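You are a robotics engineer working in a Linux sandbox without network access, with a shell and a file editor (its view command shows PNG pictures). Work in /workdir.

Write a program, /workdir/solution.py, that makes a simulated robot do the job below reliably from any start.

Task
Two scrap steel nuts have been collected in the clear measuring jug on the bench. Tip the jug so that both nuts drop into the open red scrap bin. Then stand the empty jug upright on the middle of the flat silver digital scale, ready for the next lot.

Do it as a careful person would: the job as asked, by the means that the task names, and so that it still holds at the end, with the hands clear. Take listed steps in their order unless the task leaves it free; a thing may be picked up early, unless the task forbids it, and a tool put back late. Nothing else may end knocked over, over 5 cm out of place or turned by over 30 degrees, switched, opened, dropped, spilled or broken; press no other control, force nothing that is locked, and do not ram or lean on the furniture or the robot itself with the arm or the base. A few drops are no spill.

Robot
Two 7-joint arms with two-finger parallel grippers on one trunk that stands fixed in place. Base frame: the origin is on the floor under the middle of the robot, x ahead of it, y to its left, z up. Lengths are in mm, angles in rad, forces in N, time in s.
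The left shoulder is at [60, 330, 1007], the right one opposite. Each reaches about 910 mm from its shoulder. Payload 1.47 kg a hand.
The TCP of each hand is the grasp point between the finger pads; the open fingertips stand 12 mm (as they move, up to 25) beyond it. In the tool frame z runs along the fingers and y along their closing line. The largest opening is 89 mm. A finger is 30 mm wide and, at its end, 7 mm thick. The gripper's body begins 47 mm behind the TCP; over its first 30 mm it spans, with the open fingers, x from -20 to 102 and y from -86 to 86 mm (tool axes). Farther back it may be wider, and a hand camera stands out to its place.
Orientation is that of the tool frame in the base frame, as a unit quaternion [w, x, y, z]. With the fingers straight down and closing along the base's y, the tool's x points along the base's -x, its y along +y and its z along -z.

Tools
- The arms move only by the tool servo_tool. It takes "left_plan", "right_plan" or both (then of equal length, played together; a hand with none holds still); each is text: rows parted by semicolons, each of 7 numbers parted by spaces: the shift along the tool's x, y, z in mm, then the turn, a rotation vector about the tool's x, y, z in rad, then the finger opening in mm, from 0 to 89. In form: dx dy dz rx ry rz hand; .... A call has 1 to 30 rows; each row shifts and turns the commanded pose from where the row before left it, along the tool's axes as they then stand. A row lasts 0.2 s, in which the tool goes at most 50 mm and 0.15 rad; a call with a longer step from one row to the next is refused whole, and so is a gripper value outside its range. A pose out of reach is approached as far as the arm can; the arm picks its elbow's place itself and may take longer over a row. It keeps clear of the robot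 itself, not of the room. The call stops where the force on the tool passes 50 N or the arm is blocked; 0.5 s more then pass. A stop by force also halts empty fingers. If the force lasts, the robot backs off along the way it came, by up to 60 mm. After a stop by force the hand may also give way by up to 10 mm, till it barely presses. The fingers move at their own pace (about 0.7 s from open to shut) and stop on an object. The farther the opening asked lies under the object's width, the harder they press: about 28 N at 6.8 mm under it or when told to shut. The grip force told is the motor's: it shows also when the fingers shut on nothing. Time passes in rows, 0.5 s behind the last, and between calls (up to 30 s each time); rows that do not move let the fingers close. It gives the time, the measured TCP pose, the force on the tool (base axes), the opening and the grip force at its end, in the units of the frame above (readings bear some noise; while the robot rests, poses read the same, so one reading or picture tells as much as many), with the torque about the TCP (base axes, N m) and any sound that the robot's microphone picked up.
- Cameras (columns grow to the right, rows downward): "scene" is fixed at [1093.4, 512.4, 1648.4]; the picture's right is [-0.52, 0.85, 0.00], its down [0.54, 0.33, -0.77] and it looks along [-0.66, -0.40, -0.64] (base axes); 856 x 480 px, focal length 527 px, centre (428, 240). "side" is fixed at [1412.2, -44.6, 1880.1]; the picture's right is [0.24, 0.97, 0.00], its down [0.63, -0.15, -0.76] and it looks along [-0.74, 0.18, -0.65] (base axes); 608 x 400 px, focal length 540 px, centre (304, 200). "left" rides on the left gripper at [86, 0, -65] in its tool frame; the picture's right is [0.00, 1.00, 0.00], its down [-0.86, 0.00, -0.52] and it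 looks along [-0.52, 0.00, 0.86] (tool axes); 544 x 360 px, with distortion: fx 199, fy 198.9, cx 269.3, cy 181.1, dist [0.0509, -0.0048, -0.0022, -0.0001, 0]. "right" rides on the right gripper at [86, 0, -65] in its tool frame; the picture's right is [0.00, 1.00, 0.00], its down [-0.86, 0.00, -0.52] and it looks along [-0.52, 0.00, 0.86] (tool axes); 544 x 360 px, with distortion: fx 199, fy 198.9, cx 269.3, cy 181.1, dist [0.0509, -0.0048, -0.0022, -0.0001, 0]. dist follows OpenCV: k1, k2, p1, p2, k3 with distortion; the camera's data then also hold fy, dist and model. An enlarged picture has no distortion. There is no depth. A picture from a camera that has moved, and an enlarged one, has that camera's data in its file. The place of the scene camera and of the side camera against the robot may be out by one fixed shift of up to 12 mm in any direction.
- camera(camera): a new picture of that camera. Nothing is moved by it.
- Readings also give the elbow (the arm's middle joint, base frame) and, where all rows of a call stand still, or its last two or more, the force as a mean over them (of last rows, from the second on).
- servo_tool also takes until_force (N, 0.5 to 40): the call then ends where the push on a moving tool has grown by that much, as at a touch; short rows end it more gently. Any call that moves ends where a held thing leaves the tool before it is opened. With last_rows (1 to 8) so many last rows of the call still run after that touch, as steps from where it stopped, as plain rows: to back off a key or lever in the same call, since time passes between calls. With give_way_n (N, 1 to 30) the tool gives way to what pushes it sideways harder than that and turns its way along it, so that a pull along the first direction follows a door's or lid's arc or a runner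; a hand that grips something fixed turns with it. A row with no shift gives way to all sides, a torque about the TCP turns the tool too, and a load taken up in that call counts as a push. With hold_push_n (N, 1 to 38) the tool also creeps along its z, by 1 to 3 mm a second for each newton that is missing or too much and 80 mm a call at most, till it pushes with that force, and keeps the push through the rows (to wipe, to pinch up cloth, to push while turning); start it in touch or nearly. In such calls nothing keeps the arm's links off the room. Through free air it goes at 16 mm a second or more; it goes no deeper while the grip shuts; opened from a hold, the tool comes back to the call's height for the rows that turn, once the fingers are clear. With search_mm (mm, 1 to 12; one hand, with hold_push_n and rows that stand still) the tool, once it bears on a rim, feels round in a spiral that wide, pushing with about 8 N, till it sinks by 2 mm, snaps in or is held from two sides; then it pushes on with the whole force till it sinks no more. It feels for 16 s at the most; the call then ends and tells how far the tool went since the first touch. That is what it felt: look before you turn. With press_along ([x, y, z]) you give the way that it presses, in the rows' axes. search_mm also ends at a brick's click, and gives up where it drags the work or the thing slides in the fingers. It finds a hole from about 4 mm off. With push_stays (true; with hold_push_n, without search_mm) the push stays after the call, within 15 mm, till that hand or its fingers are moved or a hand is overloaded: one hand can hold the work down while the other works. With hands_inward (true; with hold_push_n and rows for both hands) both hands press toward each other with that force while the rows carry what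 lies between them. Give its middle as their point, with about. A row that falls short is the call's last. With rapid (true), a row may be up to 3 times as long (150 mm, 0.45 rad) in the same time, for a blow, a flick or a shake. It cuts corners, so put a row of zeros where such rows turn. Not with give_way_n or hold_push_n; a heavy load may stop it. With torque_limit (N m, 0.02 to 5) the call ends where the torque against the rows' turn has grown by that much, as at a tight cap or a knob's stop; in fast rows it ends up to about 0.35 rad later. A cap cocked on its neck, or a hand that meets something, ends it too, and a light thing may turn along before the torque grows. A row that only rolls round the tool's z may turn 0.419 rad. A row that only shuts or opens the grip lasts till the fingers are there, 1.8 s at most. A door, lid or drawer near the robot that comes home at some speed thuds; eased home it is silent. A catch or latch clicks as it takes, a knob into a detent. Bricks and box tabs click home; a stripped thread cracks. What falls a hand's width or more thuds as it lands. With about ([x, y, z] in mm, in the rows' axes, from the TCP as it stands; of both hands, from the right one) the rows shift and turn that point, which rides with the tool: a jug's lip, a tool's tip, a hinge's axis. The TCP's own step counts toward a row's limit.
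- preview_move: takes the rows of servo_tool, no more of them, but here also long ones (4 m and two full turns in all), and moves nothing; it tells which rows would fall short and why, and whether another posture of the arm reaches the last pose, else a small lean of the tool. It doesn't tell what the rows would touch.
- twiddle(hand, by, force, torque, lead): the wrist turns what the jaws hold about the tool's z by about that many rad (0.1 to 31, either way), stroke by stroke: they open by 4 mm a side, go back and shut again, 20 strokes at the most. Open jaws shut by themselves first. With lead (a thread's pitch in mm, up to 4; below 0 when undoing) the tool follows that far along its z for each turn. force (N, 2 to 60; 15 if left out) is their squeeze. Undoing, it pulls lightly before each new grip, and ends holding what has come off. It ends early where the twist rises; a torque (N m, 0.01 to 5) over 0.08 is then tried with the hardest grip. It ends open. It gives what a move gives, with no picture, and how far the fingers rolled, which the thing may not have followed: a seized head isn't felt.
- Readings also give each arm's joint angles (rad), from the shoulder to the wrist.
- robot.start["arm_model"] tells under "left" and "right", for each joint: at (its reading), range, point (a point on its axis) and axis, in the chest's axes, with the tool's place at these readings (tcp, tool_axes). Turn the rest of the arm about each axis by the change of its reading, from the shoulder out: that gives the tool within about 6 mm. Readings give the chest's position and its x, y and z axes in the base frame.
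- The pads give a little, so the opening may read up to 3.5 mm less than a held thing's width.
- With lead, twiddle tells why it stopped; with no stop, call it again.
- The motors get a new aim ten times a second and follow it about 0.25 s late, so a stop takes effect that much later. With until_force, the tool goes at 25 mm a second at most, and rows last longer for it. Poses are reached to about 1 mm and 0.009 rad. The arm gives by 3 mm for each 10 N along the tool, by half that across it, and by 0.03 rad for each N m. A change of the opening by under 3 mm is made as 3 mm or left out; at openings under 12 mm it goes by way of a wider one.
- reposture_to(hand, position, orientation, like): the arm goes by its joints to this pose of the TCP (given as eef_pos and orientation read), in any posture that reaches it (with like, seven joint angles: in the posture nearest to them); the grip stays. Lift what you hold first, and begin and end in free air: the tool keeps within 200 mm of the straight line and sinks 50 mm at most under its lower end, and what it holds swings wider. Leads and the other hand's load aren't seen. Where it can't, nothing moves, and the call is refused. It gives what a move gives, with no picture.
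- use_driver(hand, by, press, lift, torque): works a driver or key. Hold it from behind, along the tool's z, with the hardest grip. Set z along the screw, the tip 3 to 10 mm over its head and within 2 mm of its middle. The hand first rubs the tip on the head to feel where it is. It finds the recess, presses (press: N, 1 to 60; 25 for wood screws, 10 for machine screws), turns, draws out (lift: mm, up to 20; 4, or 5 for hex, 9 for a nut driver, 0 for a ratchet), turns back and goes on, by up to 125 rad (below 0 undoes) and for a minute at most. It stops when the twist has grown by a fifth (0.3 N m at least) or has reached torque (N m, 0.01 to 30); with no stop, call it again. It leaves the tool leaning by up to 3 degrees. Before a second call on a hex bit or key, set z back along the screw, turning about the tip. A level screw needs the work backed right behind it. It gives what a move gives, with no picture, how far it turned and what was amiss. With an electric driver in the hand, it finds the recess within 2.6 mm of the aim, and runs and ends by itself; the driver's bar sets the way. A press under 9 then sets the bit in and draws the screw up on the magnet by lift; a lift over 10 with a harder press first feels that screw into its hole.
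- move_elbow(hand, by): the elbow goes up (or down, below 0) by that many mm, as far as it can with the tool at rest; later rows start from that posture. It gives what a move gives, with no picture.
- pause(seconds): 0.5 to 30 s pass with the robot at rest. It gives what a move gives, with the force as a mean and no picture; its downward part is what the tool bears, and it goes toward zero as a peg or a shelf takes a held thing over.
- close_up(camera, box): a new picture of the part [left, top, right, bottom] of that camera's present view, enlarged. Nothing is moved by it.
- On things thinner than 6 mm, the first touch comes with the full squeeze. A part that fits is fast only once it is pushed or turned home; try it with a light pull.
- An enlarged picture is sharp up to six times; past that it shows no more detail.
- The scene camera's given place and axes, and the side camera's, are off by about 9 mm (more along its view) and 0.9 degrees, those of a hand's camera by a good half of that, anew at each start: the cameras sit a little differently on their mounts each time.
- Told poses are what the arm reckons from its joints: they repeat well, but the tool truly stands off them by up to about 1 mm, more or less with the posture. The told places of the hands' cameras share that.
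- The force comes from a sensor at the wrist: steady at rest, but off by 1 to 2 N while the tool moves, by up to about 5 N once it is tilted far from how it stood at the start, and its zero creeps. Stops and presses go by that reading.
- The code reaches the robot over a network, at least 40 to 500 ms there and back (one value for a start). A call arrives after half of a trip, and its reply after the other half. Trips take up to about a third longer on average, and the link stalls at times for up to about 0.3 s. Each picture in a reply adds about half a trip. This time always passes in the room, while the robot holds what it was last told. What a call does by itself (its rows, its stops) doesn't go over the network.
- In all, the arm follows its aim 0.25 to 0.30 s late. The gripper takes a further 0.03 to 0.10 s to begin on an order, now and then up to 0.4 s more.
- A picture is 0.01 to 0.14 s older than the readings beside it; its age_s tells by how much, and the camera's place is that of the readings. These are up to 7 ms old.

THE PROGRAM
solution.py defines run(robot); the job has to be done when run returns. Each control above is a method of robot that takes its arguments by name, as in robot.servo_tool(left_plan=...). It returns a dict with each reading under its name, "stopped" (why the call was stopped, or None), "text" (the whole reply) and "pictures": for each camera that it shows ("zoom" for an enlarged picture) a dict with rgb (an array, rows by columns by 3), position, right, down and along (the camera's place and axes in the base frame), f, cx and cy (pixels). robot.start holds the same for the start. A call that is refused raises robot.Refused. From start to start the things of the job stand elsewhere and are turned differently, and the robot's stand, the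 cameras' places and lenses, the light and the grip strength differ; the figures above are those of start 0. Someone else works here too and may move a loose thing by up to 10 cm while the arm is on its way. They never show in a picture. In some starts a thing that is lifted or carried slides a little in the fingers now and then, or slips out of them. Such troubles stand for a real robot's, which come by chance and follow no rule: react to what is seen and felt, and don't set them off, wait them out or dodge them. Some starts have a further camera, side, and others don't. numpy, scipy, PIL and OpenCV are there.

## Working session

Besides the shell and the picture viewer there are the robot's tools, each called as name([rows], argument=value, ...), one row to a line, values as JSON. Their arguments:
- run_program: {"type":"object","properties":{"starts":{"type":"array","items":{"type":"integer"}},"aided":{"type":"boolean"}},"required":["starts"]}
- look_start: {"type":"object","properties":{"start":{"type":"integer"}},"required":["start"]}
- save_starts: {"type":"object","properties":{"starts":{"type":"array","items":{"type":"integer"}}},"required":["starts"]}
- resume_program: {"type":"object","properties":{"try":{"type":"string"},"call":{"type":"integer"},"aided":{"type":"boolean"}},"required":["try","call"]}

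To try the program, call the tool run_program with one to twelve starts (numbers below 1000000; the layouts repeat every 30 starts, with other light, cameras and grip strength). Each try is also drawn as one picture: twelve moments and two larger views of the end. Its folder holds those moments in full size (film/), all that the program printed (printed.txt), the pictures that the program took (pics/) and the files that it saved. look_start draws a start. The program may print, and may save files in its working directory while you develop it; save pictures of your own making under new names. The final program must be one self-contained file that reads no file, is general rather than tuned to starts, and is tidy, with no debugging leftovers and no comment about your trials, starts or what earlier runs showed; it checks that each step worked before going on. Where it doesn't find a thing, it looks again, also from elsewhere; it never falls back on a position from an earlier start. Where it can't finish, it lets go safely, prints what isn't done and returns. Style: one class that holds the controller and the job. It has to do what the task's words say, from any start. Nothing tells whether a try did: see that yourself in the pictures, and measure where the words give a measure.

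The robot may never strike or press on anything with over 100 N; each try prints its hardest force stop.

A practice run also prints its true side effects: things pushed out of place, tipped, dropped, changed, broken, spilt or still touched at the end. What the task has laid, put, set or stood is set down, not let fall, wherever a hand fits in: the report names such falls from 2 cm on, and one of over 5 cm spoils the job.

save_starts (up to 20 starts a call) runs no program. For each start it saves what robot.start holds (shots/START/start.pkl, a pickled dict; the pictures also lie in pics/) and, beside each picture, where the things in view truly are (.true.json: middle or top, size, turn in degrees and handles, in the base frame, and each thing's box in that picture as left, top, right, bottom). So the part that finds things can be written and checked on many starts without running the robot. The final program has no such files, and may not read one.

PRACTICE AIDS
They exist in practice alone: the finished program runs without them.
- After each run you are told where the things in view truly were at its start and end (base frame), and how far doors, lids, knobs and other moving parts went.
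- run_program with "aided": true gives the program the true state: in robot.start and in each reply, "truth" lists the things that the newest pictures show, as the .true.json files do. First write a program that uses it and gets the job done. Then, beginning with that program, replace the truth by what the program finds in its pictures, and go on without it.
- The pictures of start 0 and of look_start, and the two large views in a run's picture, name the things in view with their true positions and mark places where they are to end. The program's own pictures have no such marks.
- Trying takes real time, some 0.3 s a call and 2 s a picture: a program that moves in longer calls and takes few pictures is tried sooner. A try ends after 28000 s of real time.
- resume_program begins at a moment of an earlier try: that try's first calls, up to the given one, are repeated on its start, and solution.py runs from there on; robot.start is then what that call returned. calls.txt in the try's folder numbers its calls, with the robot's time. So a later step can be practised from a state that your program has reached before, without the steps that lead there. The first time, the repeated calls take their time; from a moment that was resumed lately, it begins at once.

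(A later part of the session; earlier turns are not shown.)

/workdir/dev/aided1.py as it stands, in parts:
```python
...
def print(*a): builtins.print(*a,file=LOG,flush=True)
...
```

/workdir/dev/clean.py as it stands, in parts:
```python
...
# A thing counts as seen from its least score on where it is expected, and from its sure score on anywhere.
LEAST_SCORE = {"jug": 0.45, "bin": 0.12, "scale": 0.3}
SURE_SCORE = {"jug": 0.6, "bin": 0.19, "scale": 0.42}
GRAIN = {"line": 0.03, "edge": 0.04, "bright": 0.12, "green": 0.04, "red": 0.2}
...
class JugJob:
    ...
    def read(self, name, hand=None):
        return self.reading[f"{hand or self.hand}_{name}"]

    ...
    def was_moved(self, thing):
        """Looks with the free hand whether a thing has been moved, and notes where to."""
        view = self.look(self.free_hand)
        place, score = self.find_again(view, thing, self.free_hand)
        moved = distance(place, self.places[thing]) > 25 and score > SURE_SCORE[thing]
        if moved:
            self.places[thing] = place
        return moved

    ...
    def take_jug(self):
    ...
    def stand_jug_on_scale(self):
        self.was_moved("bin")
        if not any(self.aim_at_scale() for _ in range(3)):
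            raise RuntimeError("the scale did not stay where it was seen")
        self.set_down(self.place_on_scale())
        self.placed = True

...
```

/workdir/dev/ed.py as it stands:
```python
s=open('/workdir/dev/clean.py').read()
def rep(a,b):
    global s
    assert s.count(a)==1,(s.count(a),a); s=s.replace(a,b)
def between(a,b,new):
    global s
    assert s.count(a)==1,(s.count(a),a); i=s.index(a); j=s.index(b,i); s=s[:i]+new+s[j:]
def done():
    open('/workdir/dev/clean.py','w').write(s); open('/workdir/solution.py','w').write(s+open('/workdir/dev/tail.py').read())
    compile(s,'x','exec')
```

```bash
cd /workdir/dev && python3 - <<'E'
exec(open('/workdir/dev/ed.py').read())
rep('LEAST_SCORE = {"jug": 0.45, "bin": 0.12, "scale": 0.3}','LEAST_SCORE = {"jug": 0.45, "bin": 0.15, "scale": 0.4}')
rep('SURE_SCORE = {"jug": 0.6, "bin": 0.19, "scale": 0.42}','SURE_SCORE = {"jug": 0.6, "bin": 0.19, "scale": 0.45}')
rep('> 25 and score > SURE_SCORE[thing]','> 25 and score > LEAST_SCORE[thing]')
done()
E
python3 -m pyflakes clean.py 2>&1 | head; awk 'length>120' clean.py; python3 - <<'E'
import re,ast
s=open('/workdir/dev/clean.py').read(); t=ast.parse(s)
names=[n.name for n in ast.walk(t) if isinstance(n,ast.FunctionDef)]+[x.id for n in t.body if isinstance(n,ast.Assign) for x in ast.walk(n.targets[0]) if isinstance(x,ast.Name)]
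print([n for n in names if len(re.findall(r'\b'+n+r'\b',s))<2])
E
sed -n '/^# The job$/,$p' clean.py
```

```text
python3.13: No module named pyflakes
['__init__']
# The job

SIDES = {"left": 1, "right": -1}
SHOULDER = np.array([60.0, 330.0, 1007.0])
WRIST = np.array([0.0, 76.0, -246.0])  # of the left arm with its elbow out, in the tool frame
WRIST_REACH = (300.0, 630.0)
# Stations of the left hand as (x, y, z, yaw, pitch); the right hand's are their mirror images.
LOOKOUTS = [(400, 200, 1250, 0.0, 0.66), (440, 330, 1330, -0.4, 0.85), (380, 380, 1260, 0.1, 0.66)]
WATCH = (320, 420, 1330, -0.6, 0.5)
# Joint angles that choose a posture; those with the elbow up or out are for a level hand straight ahead of
# its shoulder. An elbow that is up leans outward, so that it can later swing out to that side.
LOOKING = np.array([0.52, -0.88, 0.05, 2.32, -0.5, 0.95, 0.7])
ELBOW_UP = np.array([-0.8, 0.6, 0.8, 1.8, 1.3, 1.6, -2.0])
ELBOW_OUT = np.array([-0.8, 1.1, 1.6, 1.8, 0.4, -0.9, -1.6])
ELBOW_OUT_Z = 1085.0

# The hand comes from beside the jug and puts one finger between the handle and the wall. It goes in askew
# and with its fingers wide, then squares up with them narrow, which keeps its knuckles off the wall.
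SKEW = np.radians(15)
OPEN, WIDE, NARROW = 89.0, 34.0, 19.0
STANDOFF = 75.0
CREEP = 3.0  # the shutting fingers take the handle along by this much
HAND_ROOM = 115.0  # between the hand's axis and the bin
UPRIGHT_Z, POUR_Z = BENCH_Z + BIN_HEIGHT + 45.0, BENCH_Z + BIN_HEIGHT + 22.0  # of the jug's lowest point
CARRY_Z = UPRIGHT_Z + HANDLE_POINT[2]  # of the hand
CLEAR_Z = BENCH_Z + 330.0  # of the hand, where the arm may change its posture
BRINK = np.radians(80)  # tipped this far, the jug still holds the nuts
FULL_TIPS = np.radians([120, 135])
CENTRED = 10.0
ATTEMPTS = 4


class JugJob:
    """The controller and the job. A step that fails raises RuntimeError; the job then starts over."""

    def __init__(self, robot):
        self.robot, self.reading = robot, robot.start
        self.hand, self.free_hand = SIDES
        self.side = 1  # 1 where the hand comes from the jug's left, -1 from its right
        self.opening = OPEN
        self.camera_shift = {hand: np.zeros(3) for hand in SIDES}  # in the tool's axes
        self.calibrated = False
        self.scale_seen_with = np.eye(3)  # the tool's rotation when the scale was measured
        self.places = {}
        self.hooked = False  # whether a finger may be inside the handle
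        self.held = None  # the jug's pose in the tool frame while it is in the hand
        self.emptied = self.placed = False  # what has been done
        self.nuts_in_bin = self.on_scale = False  # what has been seen to hold

    def run(self):
        for _ in range(ATTEMPTS):
            try:
                if len(self.places) < len(SHAPES):
                    self.survey()
                if not (self.emptied and self.placed):
                    self.take_jug()
                    if not self.emptied:
                        self.empty_jug()
                    self.stand_jug_on_scale()
                self.check_result()
                break
            except (RuntimeError, self.robot.Refused) as trouble:
                print(f"Trouble: {trouble}")
                if not self.let_go():
                    break
        print("Both nuts lie in the bin." if self.nuts_in_bin else "Not done: the nuts were not both seen in the bin.")
        print("The jug stands on the scale." if self.on_scale else "Not done: the jug is not centred on the scale.")

    # Moving

    def read(self, name, hand=None):
        return self.reading[f"{hand or self.hand}_{name}"]

    def tool(self, hand=None):
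        w, x, y, z = self.read("orientation", hand)
        return pose(np.array(self.read("eef_pos", hand)), Rotation.from_quat([x, y, z, w]).as_matrix())

    def shoulder(self, hand=None):
        return SHOULDER * [1, SIDES[hand or self.hand], 1]

    def heading(self, place, hand=None):
        """The direction from the hand's shoulder to a place."""
        return bearing(place[:3] - self.shoulder(hand))

    def bend(self, tool, hand=None):
        """How far a level hand points to the right of the line of its arm."""
        return wrap(self.heading(tool[:3, 3], hand) - bearing(tool[:3, 2]))

    def travel(self, goal, posture=None, hand=None):
        """Takes an empty hand through free air to a pose, or a little above it if there is no way there.

        The arm takes the given posture if it can, else the nearest, else any."""
        hand, orientation = hand or self.hand, np.roll(Rotation.from_matrix(goal[:3, :3]).as_quat(), 1).tolist()
        wishes = [] if posture is None else [{"like": posture.tolist()}]
        for wish, lift in product([*wishes, {"like": self.read("joint angles", hand)}, {}], (0, 15, 30)):
            try:
                self.reading = self.robot.reposture_to(
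                    hand=hand, position=(goal[:3, 3] + lift * UP).tolist(), orientation=orientation, **wish)
                return
            except self.robot.Refused as refusal:
                reason = str(refusal)
        raise RuntimeError(f"the {hand} arm cannot travel: {reason}")

    def go_to_station(self, hand, station):
        x, y, z, yaw, pitch = station
        self.travel(tool_pose([x, SIDES[hand] * y, z], SIDES[hand] * yaw, pitch), LOOKING, hand)

    def working_posture(self, tool):
        """Joint angles for a level hand: with the elbow up if it is bent well inward, else with the elbow out."""
        posture = ELBOW_UP if SIDES[self.hand] * self.bend(tool) > np.radians(35) else ELBOW_OUT
        return posture - SIDES[self.hand] * self.heading(tool[:3, 3]) * np.eye(7)[0]

    def swing_elbow_out(self):
        """With the elbow out to the side, the wrist can straighten without meeting a joint's limit."""
        drop = self.read("elbow")[2] - ELBOW_OUT_Z
        if drop > 20:
            self.reading = self.robot.move_elbow(hand=self.hand, by=-drop)
            self.check_grip()

    def rows(self, poses, step, swing):
        """Rows for servo_tool that lead through the poses."""
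        rows, start = [], self.tool()
        for goal in poses:
            change = np.linalg.inv(start) @ goal
            spin = Rotation.from_matrix(change[:3, :3]).as_rotvec()
            count = int(max(np.linalg.norm(change[:3, 3]) / step, np.linalg.norm(spin) / swing)) + 1
            for i in range(count):
                shift = Rotation.from_rotvec(-spin * i / count).apply(change[:3, 3] / count)
                rows.append(" ".join(f"{value:.4f}" for value in (*shift, *spin / count, self.opening)))
            start = goal
        return rows

    def servo(self, rows, **options):
        """Plays the rows and tells why they were stopped, if they were."""
        for first in range(0, len(rows), 30):
            plan = {f"{self.hand}_plan": ";".join(rows[first:first + 30])}
            self.reading = self.robot.servo_tool(**plan, **options)
            self.check_grip()
            if self.reading["stopped"]:
                return self.reading["stopped"]
        return None

    def check_grip(self):
        if self.held is not None and self.read("width") < HANDLE_WIDTHS[0]:
            self.held = None
            raise RuntimeError("the jug slipped out of the fingers")

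    def move(self, *poses, step=32.0, swing=0.1):
        """Moves through the poses and checks that the hand got to the last."""
        stopped = self.servo(self.rows(poses, step, swing))
        if stopped:
            raise RuntimeError(f"the arm was {stopped}")
        miss = np.linalg.inv(self.tool()) @ poses[-1]
        if np.linalg.norm(miss[:3, 3]) > 15 or Rotation.from_matrix(miss[:3, :3]).magnitude() > 0.12:
            raise RuntimeError("the arm could not reach its goal")

    def carry_over(self, place, z=CARRY_Z):
        self.rise(z)
        self.move(at_height(self.holding(standing(place)), z))

    def holding(self, jug):
        """The hand's pose that gives the held jug a pose."""
        return jug @ np.linalg.inv(self.held)

    def set_fingers(self, opening):
        self.opening = opening
        self.servo([f"0 0 0 0 0 0 {opening}"])

    def rise(self, z, step=32.0):
        if self.tool()[2, 3] < z - 25:
            self.move(at_height(self.tool(), z), step=step)

    def back_away(self):
        """Opens the fingers, draws them out of the handle and rises above the jug."""
        self.held = None
        self.set_fingers(NARROW)
        self.move(self.tool() @ pose([0, 0, -STANDOFF]), step=10)
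        self.hooked = False
        self.rise(CLEAR_Z)

    def lower(self, place, height):
        """Lowers the jug to a height over a place, or until the hand feels a touch; tells whether it felt one."""
        goal = pose(height * UP) @ self.holding(standing(place))
        return bool(self.servo(self.rows([goal], 4.5, 0.1), until_force=4))

    def set_down(self, place):
        """Lowers the jug from above a place until the hand feels it stand there, and lets go of it."""
        touched = self.lower(place, -20)
        if not touched or np.linalg.norm((self.tool() @ self.held)[:3, 3] - place[:3]) > 22:
            raise RuntimeError("the jug did not come to stand")
        self.places["jug"] = place
        self.back_away()

    def let_go(self):
        """Gets the hand empty and clear of all things after a failed step; tells whether it is."""
        for attempt in range(3):
            try:
                if self.held is not None:
                    place = self.place_on_scale() if attempt % 2 else self.places["jug"]
                    self.carry_over(place, CLEAR_Z)
                    self.set_down(place)
                elif self.hooked:
                    self.back_away()
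                self.rise(CLEAR_Z)
                return True
            except (RuntimeError, self.robot.Refused) as trouble:
                print(f"Trouble while letting go: {trouble}")
        return False

    def weigh(self):
        """The load on the hand, in N."""
        self.reading = self.robot.pause(seconds=1.0)
        return -self.read("wrist_force")[2]

    # Looking

    def look(self, hand=None, box=None):
        hand = hand or self.hand
        reply = self.robot.close_up(camera=hand, box=box) if box else self.robot.camera(camera=hand)
        shift = self.tool(hand)[:3, :3] @ self.camera_shift[hand]
        return make_view(reply["pictures"]["zoom" if box else hand], shift)

    def look_closer(self, view, thing, guesses, hand=None):
        """Place and score of a thing in an enlarged part of the view, from guesses that lie close together."""
        zoom = self.look(hand, frame_box(view, thing, guesses[0]))
        return best(follow(zoom, thing, guess, 24) for guess in guesses)

    def find_again(self, view, thing, hand=None):
        """Place and score of a thing, which may have been moved a little."""
        return self.look_closer(view, thing, [follow(view, thing, self.places[thing], 128)[0]], hand)

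    def overlook(self, thing, back=145):
        """The view from above a thing, with the hand so far back from it."""
        facing = np.r_[self.places[thing][:3], self.heading(self.places[thing])]
        self.travel(standing(facing) @ tool_pose([-back, 0, 320], 0.0, np.radians(45)))
        if self.opening != OPEN:
            self.set_fingers(OPEN)
        return self.look()

    def measure(self, view, thing):
        """Notes where a thing stands and returns its place as it was seen."""
        place, score = self.find_again(view, thing)
        if score < LEAST_SCORE[thing]:
            del self.places[thing]
            raise RuntimeError(f"the {thing} is not to be seen where it was")
        self.places[thing] = place
        if thing == "jug":
            sight_line = place[:3] + JUG_HEIGHT * UP - view.origin
            self.places[thing] = place + np.r_[sight_line * (self.level_under(place) - place[2]) / sight_line[2], 0]
        return place

    def level_under(self, place):
        """The height of what a jug at that place stands on."""
        middle = carry(standing(self.places["scale"]), SCALE_MIDDLE)[0]
        on_scale = gap(place[None, :3], np.r_[middle, self.places["scale"][3]], SCALE_HALF)[0] == 0
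        return PAN_Z if on_scale else BENCH_Z

    def sighting(self, place):
        """A place just seen, as it appears without the camera's shift, and the tool's rotation."""
        rotation = self.tool()[:3, :3]
        return place[:3] - rotation @ self.camera_shift[self.hand], rotation

    def calibrate(self, sightings):
        """Works out how the camera sits on its mount from sightings of the jug from above and from the side,
        and corrects the places of the jug and the scale; tells whether the sightings agree."""
        shift, mismatch = camera_shift(sightings, self.places["jug"][2])
        if mismatch > 10:
            return False
        place, rotation = sightings[-1]
        self.places["jug"][:2] = (place + rotation @ shift)[:2]
        self.places["scale"][:2] += self.scale_seen_with[:2] @ (shift - self.camera_shift[self.hand])
        self.camera_shift[self.hand] = shift
        return True

    def was_moved(self, thing):
        """Looks with the free hand whether a thing has been moved, and notes where to."""
        view = self.look(self.free_hand)
        place, score = self.find_again(view, thing, self.free_hand)
        moved = distance(place, self.places[thing]) > 25 and score > LEAST_SCORE[thing]
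        if moved:
            self.places[thing] = place
        return moved

    # The steps

    def survey(self):
        """Finds the three things, from one lookout after another, and chooses the hand for the job."""
        self.places, self.calibrated = {}, False
        for lookout in LOOKOUTS:
            for hand in sorted(SIDES, key=lambda hand: SIDES[hand] * self.tool(hand)[1, 3]):
                try:
                    self.go_to_station(hand, lookout)
                except RuntimeError:
                    continue
                self.search_with(hand)
            if len(self.places) == len(SHAPES):
                break
        else:
            raise RuntimeError("could not find the " + " or the ".join(SHAPES.keys() - self.places.keys()))
        self.hand, self.side = min(((hand, side) for hand in SIDES for side in (1, -1)), key=self.awkwardness)
        self.free_hand, = SIDES.keys() - {self.hand}
        self.go_to_station(self.free_hand, WATCH)
        self.measure(self.overlook("scale"), "scale")
        self.scale_seen_with = self.tool()[:3, :3]

    def search_with(self, hand):
        """Looks for the things not yet found, and takes a closer look at the likeliest places of each."""
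        view = self.look(hand)
        for thing in [thing for thing in SHAPES if thing not in self.places]:
            guesses = search(view, thing)
            for guess in guesses[:3]:
                alike = [other for other in guesses if distance(other, guess) < 50]
                place, score = self.look_closer(view, thing, alike, hand)
                if score > SURE_SCORE[thing]:
                    self.places[thing] = place
                    break

    def grip(self, side, skew=0.0):
        """The pose in which the fingers lie round the handle."""
        handle = standing(self.places["jug"]) @ pose(HANDLE_POINT, turn(LEFT, HANDLE_LEAN))
        return handle @ tool_pose(0.0, -side * (np.pi / 2 - skew), 0.0)

    def strain(self, tool, hand=None):
        """A cost that grows as a level hand in that pose nears the bin or the ends of its arm's reach."""
        hand_line = carry(tool, np.outer(np.linspace(-300, -50, 11), UP))
        crowding = HAND_ROOM - gap(hand_line, self.places["bin"], BIN_HALF).min()
        reach = distance(carry(tool, WRIST * [1, SIDES[hand or self.hand], 1])[0], self.shoulder(hand))
        return 0.05 * max(crowding, 0) + 0.1 * max(WRIST_REACH[0] - reach, reach - WRIST_REACH[1], 0)

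    def awkwardness(self, choice):
        """The cost of taking the jug with a hand from a side; a hand is most at ease on its own side."""
        hand, side = choice
        grip = self.grip(side, SKEW)
        farthest = max(distance(place[:3], self.shoulder(hand)) for place in self.places.values())
        return (abs(side * self.bend(grip, hand) - np.radians(60)) + self.strain(grip, hand)
                + 0.003 * farthest + 0.02 * max(farthest - 850, 0) + (side != SIDES[hand]))

    def before_handle(self, back, height=0.0):
        return pose(height * UP) @ self.grip(self.side, SKEW) @ pose([0, 0, -back])

    def approach_handle(self):
        """Brings the fingers before the handle, looking on the way; tells whether the jug stayed where it was."""
        sightings = [self.sighting(self.measure(self.overlook("jug"), "jug"))]
        top = at_height(self.before_handle(STANDOFF), CLEAR_Z)
        self.travel(top, self.working_posture(top))
        self.opening = WIDE
        for height in (110, 0):
            self.move(self.before_handle(STANDOFF, height))
            place, score = follow(self.look(), "jug", self.places["jug"], 120)
            sightings.append(self.sighting(place))
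            near = distance(place, self.places["jug"]) < 15
            if score < LEAST_SCORE["jug"] or not (near if self.calibrated else self.calibrate(sightings)):
                self.rise(CLEAR_Z)
                return False
        self.calibrated = True
        return True

    def take_jug(self):
        self.placed = self.on_scale = False
        if not any(self.approach_handle() for _ in range(3)):
            raise RuntimeError("the jug did not stay where it was seen")
        self.hooked = True
        self.move(self.before_handle(48), self.before_handle(8), step=12)
        self.set_fingers(NARROW)
        self.move(self.grip(self.side), swing=0.06)
        self.set_fingers(0)
        if not HANDLE_WIDTHS[0] < self.read("width") < HANDLE_WIDTHS[1]:
            raise RuntimeError("the fingers did not shut on the handle")
        self.held = pose([0, 0, CREEP]) @ np.linalg.inv(self.grip(self.side)) @ standing(self.places["jug"])
        self.rise(CARRY_Z, step=14)
        self.swing_elbow_out()

    def tipped(self, angle):
        """The hand's pose with the jug tipped by the angle, its spout over the bin and all of it above the walls."""
        bin_place = self.places["bin"]
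        swivel, tip = turn(UP, self.heading(bin_place) + self.side * np.radians(65)), turn(LEFT, angle)
        position = carry(standing(bin_place), -15 * AHEAD)[0] - swivel @ (25 * AHEAD + tip @ SPOUT)
        position[2] = np.interp(angle, [0, np.pi / 2], [UPRIGHT_Z, POUR_Z]) - (JUG_HULL @ tip[2]).min()
        return self.holding(pose(position, swivel @ tip))

    def tip(self, start, end, swing=0.1):
        self.move(*map(self.tipped, np.linspace(start, end, int(abs(end - start) / 0.19) + 2)), swing=swing)

    def aim_at_bin(self, angle):
        """Holds the jug, tipped by the angle, over the bin where that now stands."""
        for _ in range(3):
            self.move(self.tipped(angle))
            if not self.was_moved("bin"):
                return
        raise RuntimeError("the bin did not stay where it was seen")

    def empty_jug(self):
        """Tips the jug over the bin, and once more and further if it has not got lighter."""
        self.was_moved("bin")
        self.aim_at_bin(0.0)
        full = self.weigh()
        for angle in FULL_TIPS:
            self.tip(0.0, BRINK)
            self.aim_at_bin(BRINK)
            self.tip(BRINK, angle, swing=0.04)
            self.tip(angle, 0.0)
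            if full - self.weigh() > NUTS * NUT_WEIGHT / 2:
                break
        self.emptied = True

    def place_on_scale(self):
        """The jug's place on the middle of the scale, turned so that the hand is at ease and clear of the bin."""
        scale = self.places["scale"]
        easiest = self.heading(scale) + self.side * np.radians(80)

        def cost(yaw):
            return abs(yaw - easiest) + self.strain(self.holding(standing(np.r_[scale[:3], yaw])))

        return np.r_[scale[:3], min(easiest + np.linspace(-0.8, 0.8, 65), key=cost)]

    def aim_at_scale(self):
        """Brings the jug to just above the pan, looking on the way; tells whether the scale stayed where it was."""
        self.carry_over(self.place_on_scale())
        if self.was_moved("scale"):
            return False
        self.lower(self.place_on_scale(), 25)
        return not self.was_moved("scale")

    def stand_jug_on_scale(self):
        self.was_moved("bin")
        if not any(self.aim_at_scale() for _ in range(3)):
            raise RuntimeError("the scale did not stay where it was seen")
        self.set_down(self.place_on_scale())
        self.placed = True

    def check_result(self):
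        """Sees from above whether the jug stands on the middle of the scale and both nuts lie in the bin."""
        jug_view = self.overlook("jug")
        self.measure(jug_view, "scale")
        self.measure(jug_view, "jug")
        off = distance(self.places["jug"], self.places["scale"])
        self.placed = self.on_scale = off <= CENTRED
        if not self.on_scale:
            raise RuntimeError(f"the jug stands {off:.0f} mm off the middle of the scale")
        bin_view = self.overlook("bin", back=45)
        self.measure(bin_view, "bin")
        self.nuts_in_bin = count_nuts(bin_view, self.places["bin"]) >= NUTS
        if not self.nuts_in_bin and not jug_is_empty(jug_view, self.places["jug"]):
            self.emptied = False
            raise RuntimeError("there is still a nut in the jug")


def run(robot):
    JugJob(robot).run()
```

```bash
cd /workdir/dev && python3 - <<'E'
exec(open('/workdir/dev/ed.py').read())
rep('WATCH = (320, 420, 1330, -0.6, 0.5)\n','WATCH = (320, 420, 1330, -0.6, 0.5)  # from here the free hand keeps the bin and the scale in view\n')
rep('CENTRED = 10.0\n','CENTRED = 10.0  # how far the jug may stand from the middle of the pan\n')
rep('''    def take_jug(self):
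''','''    def take_jug(self):
        """Takes the jug by its handle and lifts it above the bin's walls."""
''')
rep('''    def stand_jug_on_scale(self):
''','''    def stand_jug_on_scale(self):
        """Sets the jug down on the middle of the pan, with the hand clear of the bin where that now stands."""
''')
rep('''A step that fails raises RuntimeError; the job then starts over."""''','''A step that fails raises RuntimeError; what is left to do is then tried anew."""''')
done()
E
cp clean.py ../solution.py; awk 'length>120' ../solution.py; grep -nE "open\(|pickle|truth|imwrite" ../solution.py; python3 -c "import ast;ast.parse(open('/workdir/solution.py').read())"; wc -l ../solution.py
```

```text
784 ../solution.py
```

run_program(starts=[153,154,155,156,157,158,159,160,161,162,163,164])

```text
start 153: the program ran to its end; ended at 122 s after 61 calls; force stops 0; side effects: none; picture: runs/029_start153/film.png
truly, at the start (base frame, mm): measuring jug middle [635.0, 421.0, 922.0], turned 180.0 degrees; scrap bin middle [680.0, 265.0, 912.0], turned -89.0 degrees; M16 nut middle [630.0, 421.0, 860.0], turned -90.0 degrees; M16 nut middle [670.0, 421.0, 860.0], turned -90.0 degrees; kitchen scale pan top [658.0, 11.0, 868.0], turned -90.0 degrees; kitchen scale tare button middle [554.0, -44.0, 869.0], slid to -0.0 (shut 0.0, open 2.0)
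truly, at the end (base frame, mm): measuring jug middle [654.0, 1.0, 940.0], turned -123.0 degrees; scrap bin middle [680.0, 265.0, 912.0], turned -89.0 degrees; M16 nut middle [631.0, 290.0, 866.0], turned 32.0 degrees; M16 nut middle [731.0, 329.0, 866.0], turned 3.0 degrees; kitchen scale pan top [658.0, 11.0, 868.0], turned -90.0 degrees; kitchen scale middle [640.0, 11.0, 859.0], turned -90.0 degrees; kitchen scale tare button middle [554.0, -44.0, 869.0], slid to -0.0 (shut 0.0, open 2.0)
truly, parts that move: kitchen scale tare button slides from 0 (shut) to 2 (open) mm: -0 at the start, -0 to -0 on the way, -0 at the end; left bench drawer slides from 0 (shut) to 400 (open) mm: 0 at the start, 0 to 0 on the way, 0 at the end
Both nuts lie in the bin.
The jug stands on the scale.

start 154: the program ran to its end; ended at 98 s after 61 calls; force stops 0; side effects: none; picture: runs/029_start154/film.png
truly, at the start (base frame, mm): measuring jug middle [635.0, 407.0, 922.0], turned 180.0 degrees; scrap bin middle [700.0, 197.0, 912.0], turned -90.0 degrees; M16 nut middle [630.0, 407.0, 860.0], turned -90.0 degrees; M16 nut middle [670.0, 407.0, 860.0], turned -90.0 degrees; kitchen scale pan top [658.0, -3.0, 868.0], turned -90.0 degrees; kitchen scale tare button middle [554.0, -58.0, 869.0], slid to -0.0 (shut 0.0, open 2.0); kitchen scale middle [640.0, -3.0, 859.0], turned -90.0 degrees
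truly, at the end (base frame, mm): measuring jug middle [651.0, -17.0, 940.0], turned -129.0 degrees; scrap bin middle [701.0, 198.0, 912.0], turned -90.0 degrees; M16 nut middle [613.0, 234.0, 860.0], turned -83.0 degrees; M16 nut middle [710.0, 204.0, 866.0], turned -106.0 degrees; kitchen scale pan top [658.0, -3.0, 868.0], turned -90.0 degrees; kitchen scale middle [640.0, -3.0, 859.0], turned -90.0 degrees; kitchen scale tare button middle [554.0, -58.0, 869.0], slid to -0.0 (shut 0.0, open 2.0); small bronze bush middle [820.0, -33.0, 871.0], turned -90.0 degrees; small bronze bush middle [870.0, -33.0, 871.0], turned -70.0 degrees; left bench drawer middle [697.0, 117.0, 734.0], slid to 0.0 (shut 0.0, open 400.0)
truly, parts that move: kitchen scale tare button slides from 0 (shut) to 2 (open) mm: -0 at the start, -0 to -0 on the way, -0 at the end; left bench drawer slides from 0 (shut) to 400 (open) mm: 0 at the start, 0 to 0 on the way, 0 at the end
Both nuts lie in the bin.
The jug stands on the scale.

start 155: the program ran to its end; ended at 99 s after 61 calls; force stops 0; side effects: none; picture: runs/029_start155/film.png
truly, at the start (base frame, mm): measuring jug middle [635.0, 173.0, 922.0], turned 180.0 degrees; scrap bin middle [722.0, -13.0, 912.0], turned 74.0 degrees; M16 nut middle [630.0, 173.0, 860.0], turned -90.0 degrees; M16 nut middle [670.0, 173.0, 860.0], turned -90.0 degrees; kitchen scale pan top [658.0, -237.0, 868.0], turned -90.0 degrees; kitchen scale tare button middle [554.0, -292.0, 869.0], slid to -0.0 (shut 0.0, open 2.0)
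truly, at the end (base frame, mm): measuring jug middle [644.0, -246.0, 940.0], turned -147.0 degrees; scrap bin middle [723.0, -13.0, 912.0], turned 74.0 degrees; M16 nut middle [813.0, 15.0, 860.0], turned -35.0 degrees; M16 nut middle [783.0, 14.0, 866.0], turned 80.0 degrees; kitchen scale pan top [658.0, -237.0, 868.0], turned -90.0 degrees; kitchen scale middle [640.0, -237.0, 859.0], turned -90.0 degrees; small bronze bush middle [820.0, -267.0, 871.0], turned -90.0 degrees; kitchen scale tare button middle [554.0, -292.0, 869.0], slid to -0.0 (shut 0.0, open 2.0); small bronze bush middle [870.0, -267.0, 871.0], turned -70.0 degrees
truly, parts that move: kitchen scale tare button slides from 0 (shut) to 2 (open) mm: -0 at the start, -0 to -0 on the way, -0 at the end; left bench drawer slides from 0 (shut) to 400 (open) mm: 0 at the start, 0 to 0 on the way, 0 at the end; right bench drawer slides from 0 (shut) to 400 (open) mm: 0 at the start, 0 to 0 on the way, 0 at the end
Both nuts lie in the bin.
The jug stands on the scale.

start 156: the program ran to its end; ended at 69 s after 40 calls; force stops 0; side effects: jug tipped; jug is still touched; picture: runs/029_start156/film.png
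truly, at the start (base frame, mm): measuring jug middle [487.0, 129.0, 922.0], turned -135.0 degrees; scrap bin middle [704.0, 99.0, 912.0], turned -49.0 degrees; M16 nut middle [483.0, 125.0, 860.0], turned -45.0 degrees; M16 nut middle [511.0, 154.0, 860.0], turned -45.0 degrees; kitchen scale pan top [793.0, -145.0, 868.0], turned -45.0 degrees
truly, at the end (base frame, mm): measuring jug middle [620.0, 100.0, 1094.0], turned -146.0 degrees; scrap bin middle [704.0, 99.0, 912.0], turned -49.0 degrees; M16 nut middle [724.0, 151.0, 860.0], turned -119.0 degrees; M16 nut middle [651.0, 12.0, 860.0], turned -72.0 degrees; kitchen scale pan top [793.0, -145.0, 868.0], turned -45.0 degrees; kitchen scale middle [780.0, -157.0, 859.0], turned -45.0 degrees
truly, parts that move: kitchen scale tare button slides from 0 (shut) to 2 (open) mm: -0 at the start, -0 to -0 on the way, -0 at the end; left bench drawer slides from 0 (shut) to 400 (open) mm: 0 at the start, 0 to 0 on the way, 0 at the end
Trouble: the arm could not reach its goal
Trouble while letting go: the arm could not reach its goal
Trouble while letting go: the arm could not reach its goal
Trouble while letting go: the arm could not reach its goal
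Not done: the nuts were not both seen in the bin.
Not done: the jug is not centred on the scale.

start 157: the program ran to its end; ended at 117 s after 61 calls; force stops 0; side effects: none; picture: runs/029_start157/film.png
truly, at the start (base frame, mm): measuring jug middle [635.0, 456.0, 922.0], turned 180.0 degrees; scrap bin middle [663.0, 246.0, 912.0], turned -94.0 degrees; M16 nut middle [630.0, 456.0, 860.0], turned -90.0 degrees; M16 nut middle [670.0, 456.0, 860.0], turned -90.0 degrees; kitchen scale pan top [658.0, 46.0, 868.0], turned -90.0 degrees; kitchen scale tare button middle [554.0, -9.0, 869.0], slid to -0.0 (shut 0.0, open 2.0)
truly, at the end (base frame, mm): measuring jug middle [650.0, 31.0, 940.0], turned -127.0 degrees; scrap bin middle [664.0, 246.0, 912.0], turned -95.0 degrees; M16 nut middle [693.0, 267.0, 866.0], turned 46.0 degrees; M16 nut middle [715.0, 275.0, 866.0], turned 110.0 degrees; kitchen scale pan top [658.0, 46.0, 868.0], turned -90.0 degrees; kitchen scale middle [640.0, 46.0, 859.0], turned -90.0 degrees; kitchen scale tare button middle [554.0, -9.0, 869.0], slid to -0.0 (shut 0.0, open 2.0); small bronze bush middle [820.0, 16.0, 871.0], turned -90.0 degrees
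truly, parts that move: kitchen scale tare button slides from 0 (shut) to 2 (open) mm: -0 at the start, -0 to -0 on the way, -0 at the end; left bench drawer slides from 0 (shut) to 400 (open) mm: 0 at the start, 0 to 0 on the way, 0 at the end
Both nuts lie in the bin.
The jug stands on the scale.

start 158: the program ran to its end; ended at 119 s after 61 calls; force stops 0; side effects: none; picture: runs/029_start158/film.png
truly, at the start (base frame, mm): measuring jug middle [635.0, 378.0, 922.0], turned 180.0 degrees; scrap bin middle [695.0, 181.0, 912.0], turned -70.0 degrees; M16 nut middle [630.0, 378.0, 860.0], turned -90.0 degrees; M16 nut middle [670.0, 378.0, 860.0], turned -90.0 degrees; kitchen scale pan top [658.0, -32.0, 868.0], turned -90.0 degrees; kitchen scale tare button middle [554.0, -87.0, 869.0], slid to -0.0 (shut 0.0, open 2.0)
truly, at the end (base frame, mm): measuring jug middle [646.0, -51.0, 940.0], turned -132.0 degrees; scrap bin middle [696.0, 181.0, 912.0], turned -70.0 degrees; M16 nut middle [693.0, 136.0, 860.0], turned -129.0 degrees; M16 nut middle [738.0, 217.0, 860.0], turned 1.0 degrees; kitchen scale pan top [658.0, -32.0, 868.0], turned -90.0 degrees; kitchen scale middle [640.0, -32.0, 859.0], turned -90.0 degrees; kitchen scale tare button middle [554.0, -87.0, 869.0], slid to -0.0 (shut 0.0, open 2.0); small bronze bush middle [820.0, -62.0, 871.0], turned -90.0 degrees; left bench drawer middle [697.0, 117.0, 734.0], slid to 0.0 (shut 0.0, open 400.0); small bronze bush middle [870.0, -62.0, 871.0], turned -70.0 degrees
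truly, parts that move: kitchen scale tare button slides from 0 (shut) to 2 (open) mm: -0 at the start, -0 to -0 on the way, -0 at the end; left bench drawer slides from 0 (shut) to 400 (open) mm: 0 at the start, 0 to 0 on the way, 0 at the end
Both nuts lie in the bin.
The jug stands on the scale.

start 159: the program ran to its end; ended at 150 s after 92 calls; force stops 0; side effects: none; picture: runs/029_start159/film.png
truly, at the start (base frame, mm): measuring jug middle [635.0, 288.0, 922.0], turned 180.0 degrees; scrap bin middle [636.0, 90.0, 912.0], turned 72.0 degrees; M16 nut middle [630.0, 288.0, 860.0], turned -90.0 degrees; M16 nut middle [670.0, 288.0, 860.0], turned -90.0 degrees; kitchen scale pan top [658.0, -122.0, 868.0], turned -90.0 degrees
truly, at the end (base frame, mm): measuring jug middle [647.0, -132.0, 940.0], turned -134.0 degrees; scrap bin middle [637.0, 91.0, 912.0], turned 72.0 degrees; M16 nut middle [686.0, 33.0, 860.0], turned -74.0 degrees; M16 nut middle [656.0, 27.0, 866.0], turned -162.0 degrees; kitchen scale pan top [658.0, -122.0, 868.0], turned -90.0 degrees; kitchen scale middle [640.0, -122.0, 859.0], turned -90.0 degrees; kitchen scale tare button middle [554.0, -177.0, 869.0], slid to -0.0 (shut 0.0, open 2.0); left bench drawer middle [697.0, 117.0, 734.0], slid to 0.0 (shut 0.0, open 400.0)
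truly, parts that move: kitchen scale tare button slides from 0 (shut) to 2 (open) mm: -0 at the start, -0 to -0 on the way, -0 at the end; left bench drawer slides from 0 (shut) to 400 (open) mm: 0 at the start, 0 to 0 on the way, 0 at the end; right bench drawer slides from 0 (shut) to 400 (open) mm: 0 at the start, 0 to 0 on the way, 0 at the end
Trouble: the jug stands 13 mm off the middle of the scale
Both nuts lie in the bin.
The jug stands on the scale.

start 160: the program ran to its end; ended at 103 s after 61 calls; force stops 0; side effects: none; picture: runs/029_start160/film.png
truly, at the start (base frame, mm): measuring jug middle [635.0, 435.0, 922.0], turned 180.0 degrees; scrap bin middle [722.0, 237.0, 912.0], turned -98.0 degrees; M16 nut middle [630.0, 435.0, 860.0], turned -90.0 degrees; M16 nut middle [670.0, 435.0, 860.0], turned -90.0 degrees; kitchen scale pan top [658.0, 25.0, 868.0], turned -90.0 degrees; kitchen scale tare button middle [554.0, -30.0, 869.0], slid to -0.0 (shut 0.0, open 2.0); kitchen scale middle [640.0, 25.0, 859.0], turned -90.0 degrees
truly, at the end (base frame, mm): measuring jug middle [651.0, 10.0, 940.0], turned -127.0 degrees; scrap bin middle [722.0, 237.0, 912.0], turned -98.0 degrees; M16 nut middle [724.0, 210.0, 860.0], turned 132.0 degrees; M16 nut middle [817.0, 242.0, 860.0], turned 82.0 degrees; kitchen scale pan top [658.0, 25.0, 868.0], turned -90.0 degrees; kitchen scale middle [640.0, 25.0, 859.0], turned -90.0 degrees; small bronze bush middle [820.0, -5.0, 871.0], turned -90.0 degrees; kitchen scale tare button middle [554.0, -30.0, 869.0], slid to -0.0 (shut 0.0, open 2.0); small bronze bush middle [870.0, -5.0, 871.0], turned -70.0 degrees; left bench drawer middle [697.0, 167.0, 734.0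], slid to 0.0 (shut 0.0, open 400.0)
truly, parts that move: kitchen scale tare button slides from 0 (shut) to 2 (open) mm: -0 at the start, -0 to -0 on the way, -0 at the end; left bench drawer slides from 0 (shut) to 400 (open) mm: 0 at the start, 0 to 0 on the way, 0 at the end
Both nuts lie in the bin.
The jug stands on the scale.

start 161: the program ran to its end; ended at 106 s after 61 calls; force stops 0; side effects: none; picture: runs/029_start161/film.png
truly, at the start (base frame, mm): measuring jug middle [635.0, 293.0, 922.0], turned 180.0 degrees; scrap bin middle [672.0, 115.0, 912.0], turned 77.0 degrees; M16 nut middle [630.0, 293.0, 860.0], turned -90.0 degrees; M16 nut middle [670.0, 293.0, 860.0], turned -90.0 degrees; kitchen scale pan top [658.0, -117.0, 868.0], turned -90.0 degrees
truly, at the end (base frame, mm): measuring jug middle [645.0, -133.0, 940.0], turned -137.0 degrees; scrap bin middle [673.0, 115.0, 912.0], turned 77.0 degrees; M16 nut middle [769.0, 132.0, 860.0], turned 138.0 degrees; M16 nut middle [767.0, 131.0, 879.0], turned -108.0 degrees; kitchen scale pan top [658.0, -117.0, 868.0], turned -90.0 degrees; kitchen scale middle [640.0, -117.0, 859.0], turned -90.0 degrees; kitchen scale tare button middle [554.0, -172.0, 869.0], slid to -0.0 (shut 0.0, open 2.0); left bench drawer middle [697.0, 117.0, 734.0], slid to 0.0 (shut 0.0, open 400.0)
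truly, parts that move: kitchen scale tare button slides from 0 (shut) to 2 (open) mm: -0 at the start, -0 to -0 on the way, -0 at the end; left bench drawer slides from 0 (shut) to 400 (open) mm: 0 at the start, 0 to 0 on the way, 0 at the end
Not done: the nuts were not both seen in the bin.
The jug stands on the scale.

start 162: the program ran to its end; ended at 112 s after 58 calls; force stops 0; side effects: none; picture: runs/029_start162/film.png
truly, at the start (base frame, mm): measuring jug middle [635.0, 193.0, 922.0], turned 180.0 degrees; scrap bin middle [674.0, -4.0, 912.0], turned -103.0 degrees; M16 nut middle [630.0, 193.0, 860.0], turned -90.0 degrees; M16 nut middle [670.0, 193.0, 860.0], turned -90.0 degrees; kitchen scale pan top [658.0, -217.0, 868.0], turned -90.0 degrees; kitchen scale tare button middle [554.0, -272.0, 869.0], slid to -0.0 (shut 0.0, open 2.0)
truly, at the end (base frame, mm): measuring jug middle [651.0, -223.0, 940.0], turned -136.0 degrees; scrap bin middle [675.0, -3.0, 912.0], turned -102.0 degrees; M16 nut middle [741.0, -50.0, 866.0], turned -170.0 degrees; M16 nut middle [672.0, 2.0, 866.0], turned 39.0 degrees; kitchen scale pan top [658.0, -217.0, 868.0], turned -90.0 degrees; kitchen scale middle [640.0, -217.0, 859.0], turned -90.0 degrees; kitchen scale tare button middle [554.0, -272.0, 869.0], slid to -0.0 (shut 0.0, open 2.0); small bronze bush middle [820.0, -247.0, 871.0], turned -90.0 degrees
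truly, parts that move: kitchen scale tare button slides from 0 (shut) to 2 (open) mm: -0 at the start, -0 to -0 on the way, -0 at the end; left bench drawer slides from 0 (shut) to 400 (open) mm: 0 at the start, 0 to 0 on the way, 0 at the end
Both nuts lie in the bin.
The jug stands on the scale.

start 163: the program ran to its end; ended at 102 s after 61 calls; force stops 0; side effects: none; picture: runs/029_start163/film.png
truly, at the start (base frame, mm): measuring jug middle [635.0, 349.0, 922.0], turned 180.0 degrees; scrap bin middle [605.0, 149.0, 912.0], turned 91.0 degrees; M16 nut middle [630.0, 349.0, 860.0], turned -90.0 degrees; M16 nut middle [670.0, 349.0, 860.0], turned -90.0 degrees; kitchen scale pan top [658.0, -61.0, 868.0], turned -90.0 degrees
truly, at the end (base frame, mm): measuring jug middle [655.0, -77.0, 940.0], turned -126.0 degrees; scrap bin middle [605.0, 149.0, 912.0], turned 91.0 degrees; M16 nut middle [631.0, 199.0, 866.0], turned -34.0 degrees; M16 nut middle [507.0, 189.0, 860.0], turned 149.0 degrees; kitchen scale pan top [658.0, -61.0, 868.0], turned -90.0 degrees; kitchen scale middle [640.0, -61.0, 859.0], turned -90.0 degrees; kitchen scale tare button middle [554.0, -116.0, 869.0], slid to -0.0 (shut 0.0, open 2.0)
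truly, parts that move: kitchen scale tare button slides from 0 (shut) to 2 (open) mm: -0 at the start, -0 to -0 on the way, -0 at the end; left bench drawer slides from 0 (shut) to 400 (open) mm: 0 at the start, 0 to 0 on the way, 0 at the end
Both nuts lie in the bin.
The jug stands on the scale.

start 164: the program ran to its end; ended at 95 s after 58 calls; force stops 0; side effects: none; picture: runs/029_start164/film.png
truly, at the start (base frame, mm): measuring jug middle [685.0, 254.0, 922.0], turned 180.0 degrees; scrap bin middle [711.0, 68.0, 912.0], turned 105.0 degrees; M16 nut middle [680.0, 254.0, 860.0], turned -90.0 degrees; M16 nut middle [720.0, 254.0, 860.0], turned -90.0 degrees; kitchen scale pan top [708.0, -156.0, 868.0], turned -90.0 degrees
truly, at the end (base frame, mm): measuring jug middle [701.0, -169.0, 940.0], turned -137.0 degrees; scrap bin middle [711.0, 69.0, 912.0], turned 105.0 degrees; M16 nut middle [762.0, 59.0, 860.0], turned -101.0 degrees; M16 nut middle [620.0, 92.0, 860.0], turned 171.0 degrees; kitchen scale pan top [708.0, -156.0, 868.0], turned -90.0 degrees; kitchen scale middle [690.0, -156.0, 859.0], turned -90.0 degrees; kitchen scale tare button middle [604.0, -211.0, 869.0], slid to -0.0 (shut 0.0, open 2.0); left bench drawer middle [747.0, 67.0, 734.0], slid to 0.0 (shut 0.0, open 400.0)
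truly, parts that move: kitchen scale tare button slides from 0 (shut) to 2 (open) mm: -0 at the start, -0 to -0 on the way, -0 at the end; left bench drawer slides from 0 (shut) to 400 (open) mm: 0 at the start, 0 to 0 on the way, 0 at the end
Both nuts lie in the bin.
The jug stands on the scale.
```

```bash
cd /workdir; ls; ls runs | tail -20; cat runs/029_start156/printed.txt; cat runs/029_start156/calls.txt | cut -c1-220
```

```text
dev
pics
runs
shots
solution.py
start0
027_start151
027_start152
028_start101
028_start112
028_start117
028_start118
028_start123
028_start128
029_start153
029_start154
029_start155
029_start156
029_start157
029_start158
029_start159
029_start160
029_start161
029_start162
029_start163
029_start164
Trouble: the arm could not reach its goal
Trouble while letting go: the arm could not reach its goal
Trouble while letting go: the arm could not reach its goal
Trouble while letting go: the arm could not reach its goal
Not done: the nuts were not both seen in the bin.
Not done: the jug is not centred on the scale.
1 4.3 s reposture_to
2 4.5 s camera
3 5.9 s close_up
4 7.2 s close_up
5 8.4 s close_up
6 13.5 s reposture_to
7 13.7 s camera
8 16.9 s reposture_to
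9 18.8 s reposture_to
10 18.9 s camera
11 19.8 s close_up
12 21.5 s reposture_to
13 21.6 s camera
14 22.6 s close_up
15 26.0 s reposture_to
16 27.5 s servo_tool
17 27.7 s camera
18 29.9 s servo_tool
19 30.1 s camera
20 32.7 s servo_tool
21 33.8 s servo_tool
22 35.5 s servo_tool
23 36.7 s servo_tool
24 40.0 s servo_tool
25 41.8 s move_elbow
26 42.0 s camera
27 43.3 s close_up
28 47.2 s servo_tool
29 47.4 s camera
30 48.9 s close_up
31 50.8 s pause
32 54.9 s servo_tool
33 55.8 s servo_tool
34 56.0 s camera
35 57.5 s close_up
36 62.9 s servo_tool
37 63.9 s servo_tool
38 66.8 s servo_tool
39 67.9 s servo_tool
40 68.9 s servo_tool
```

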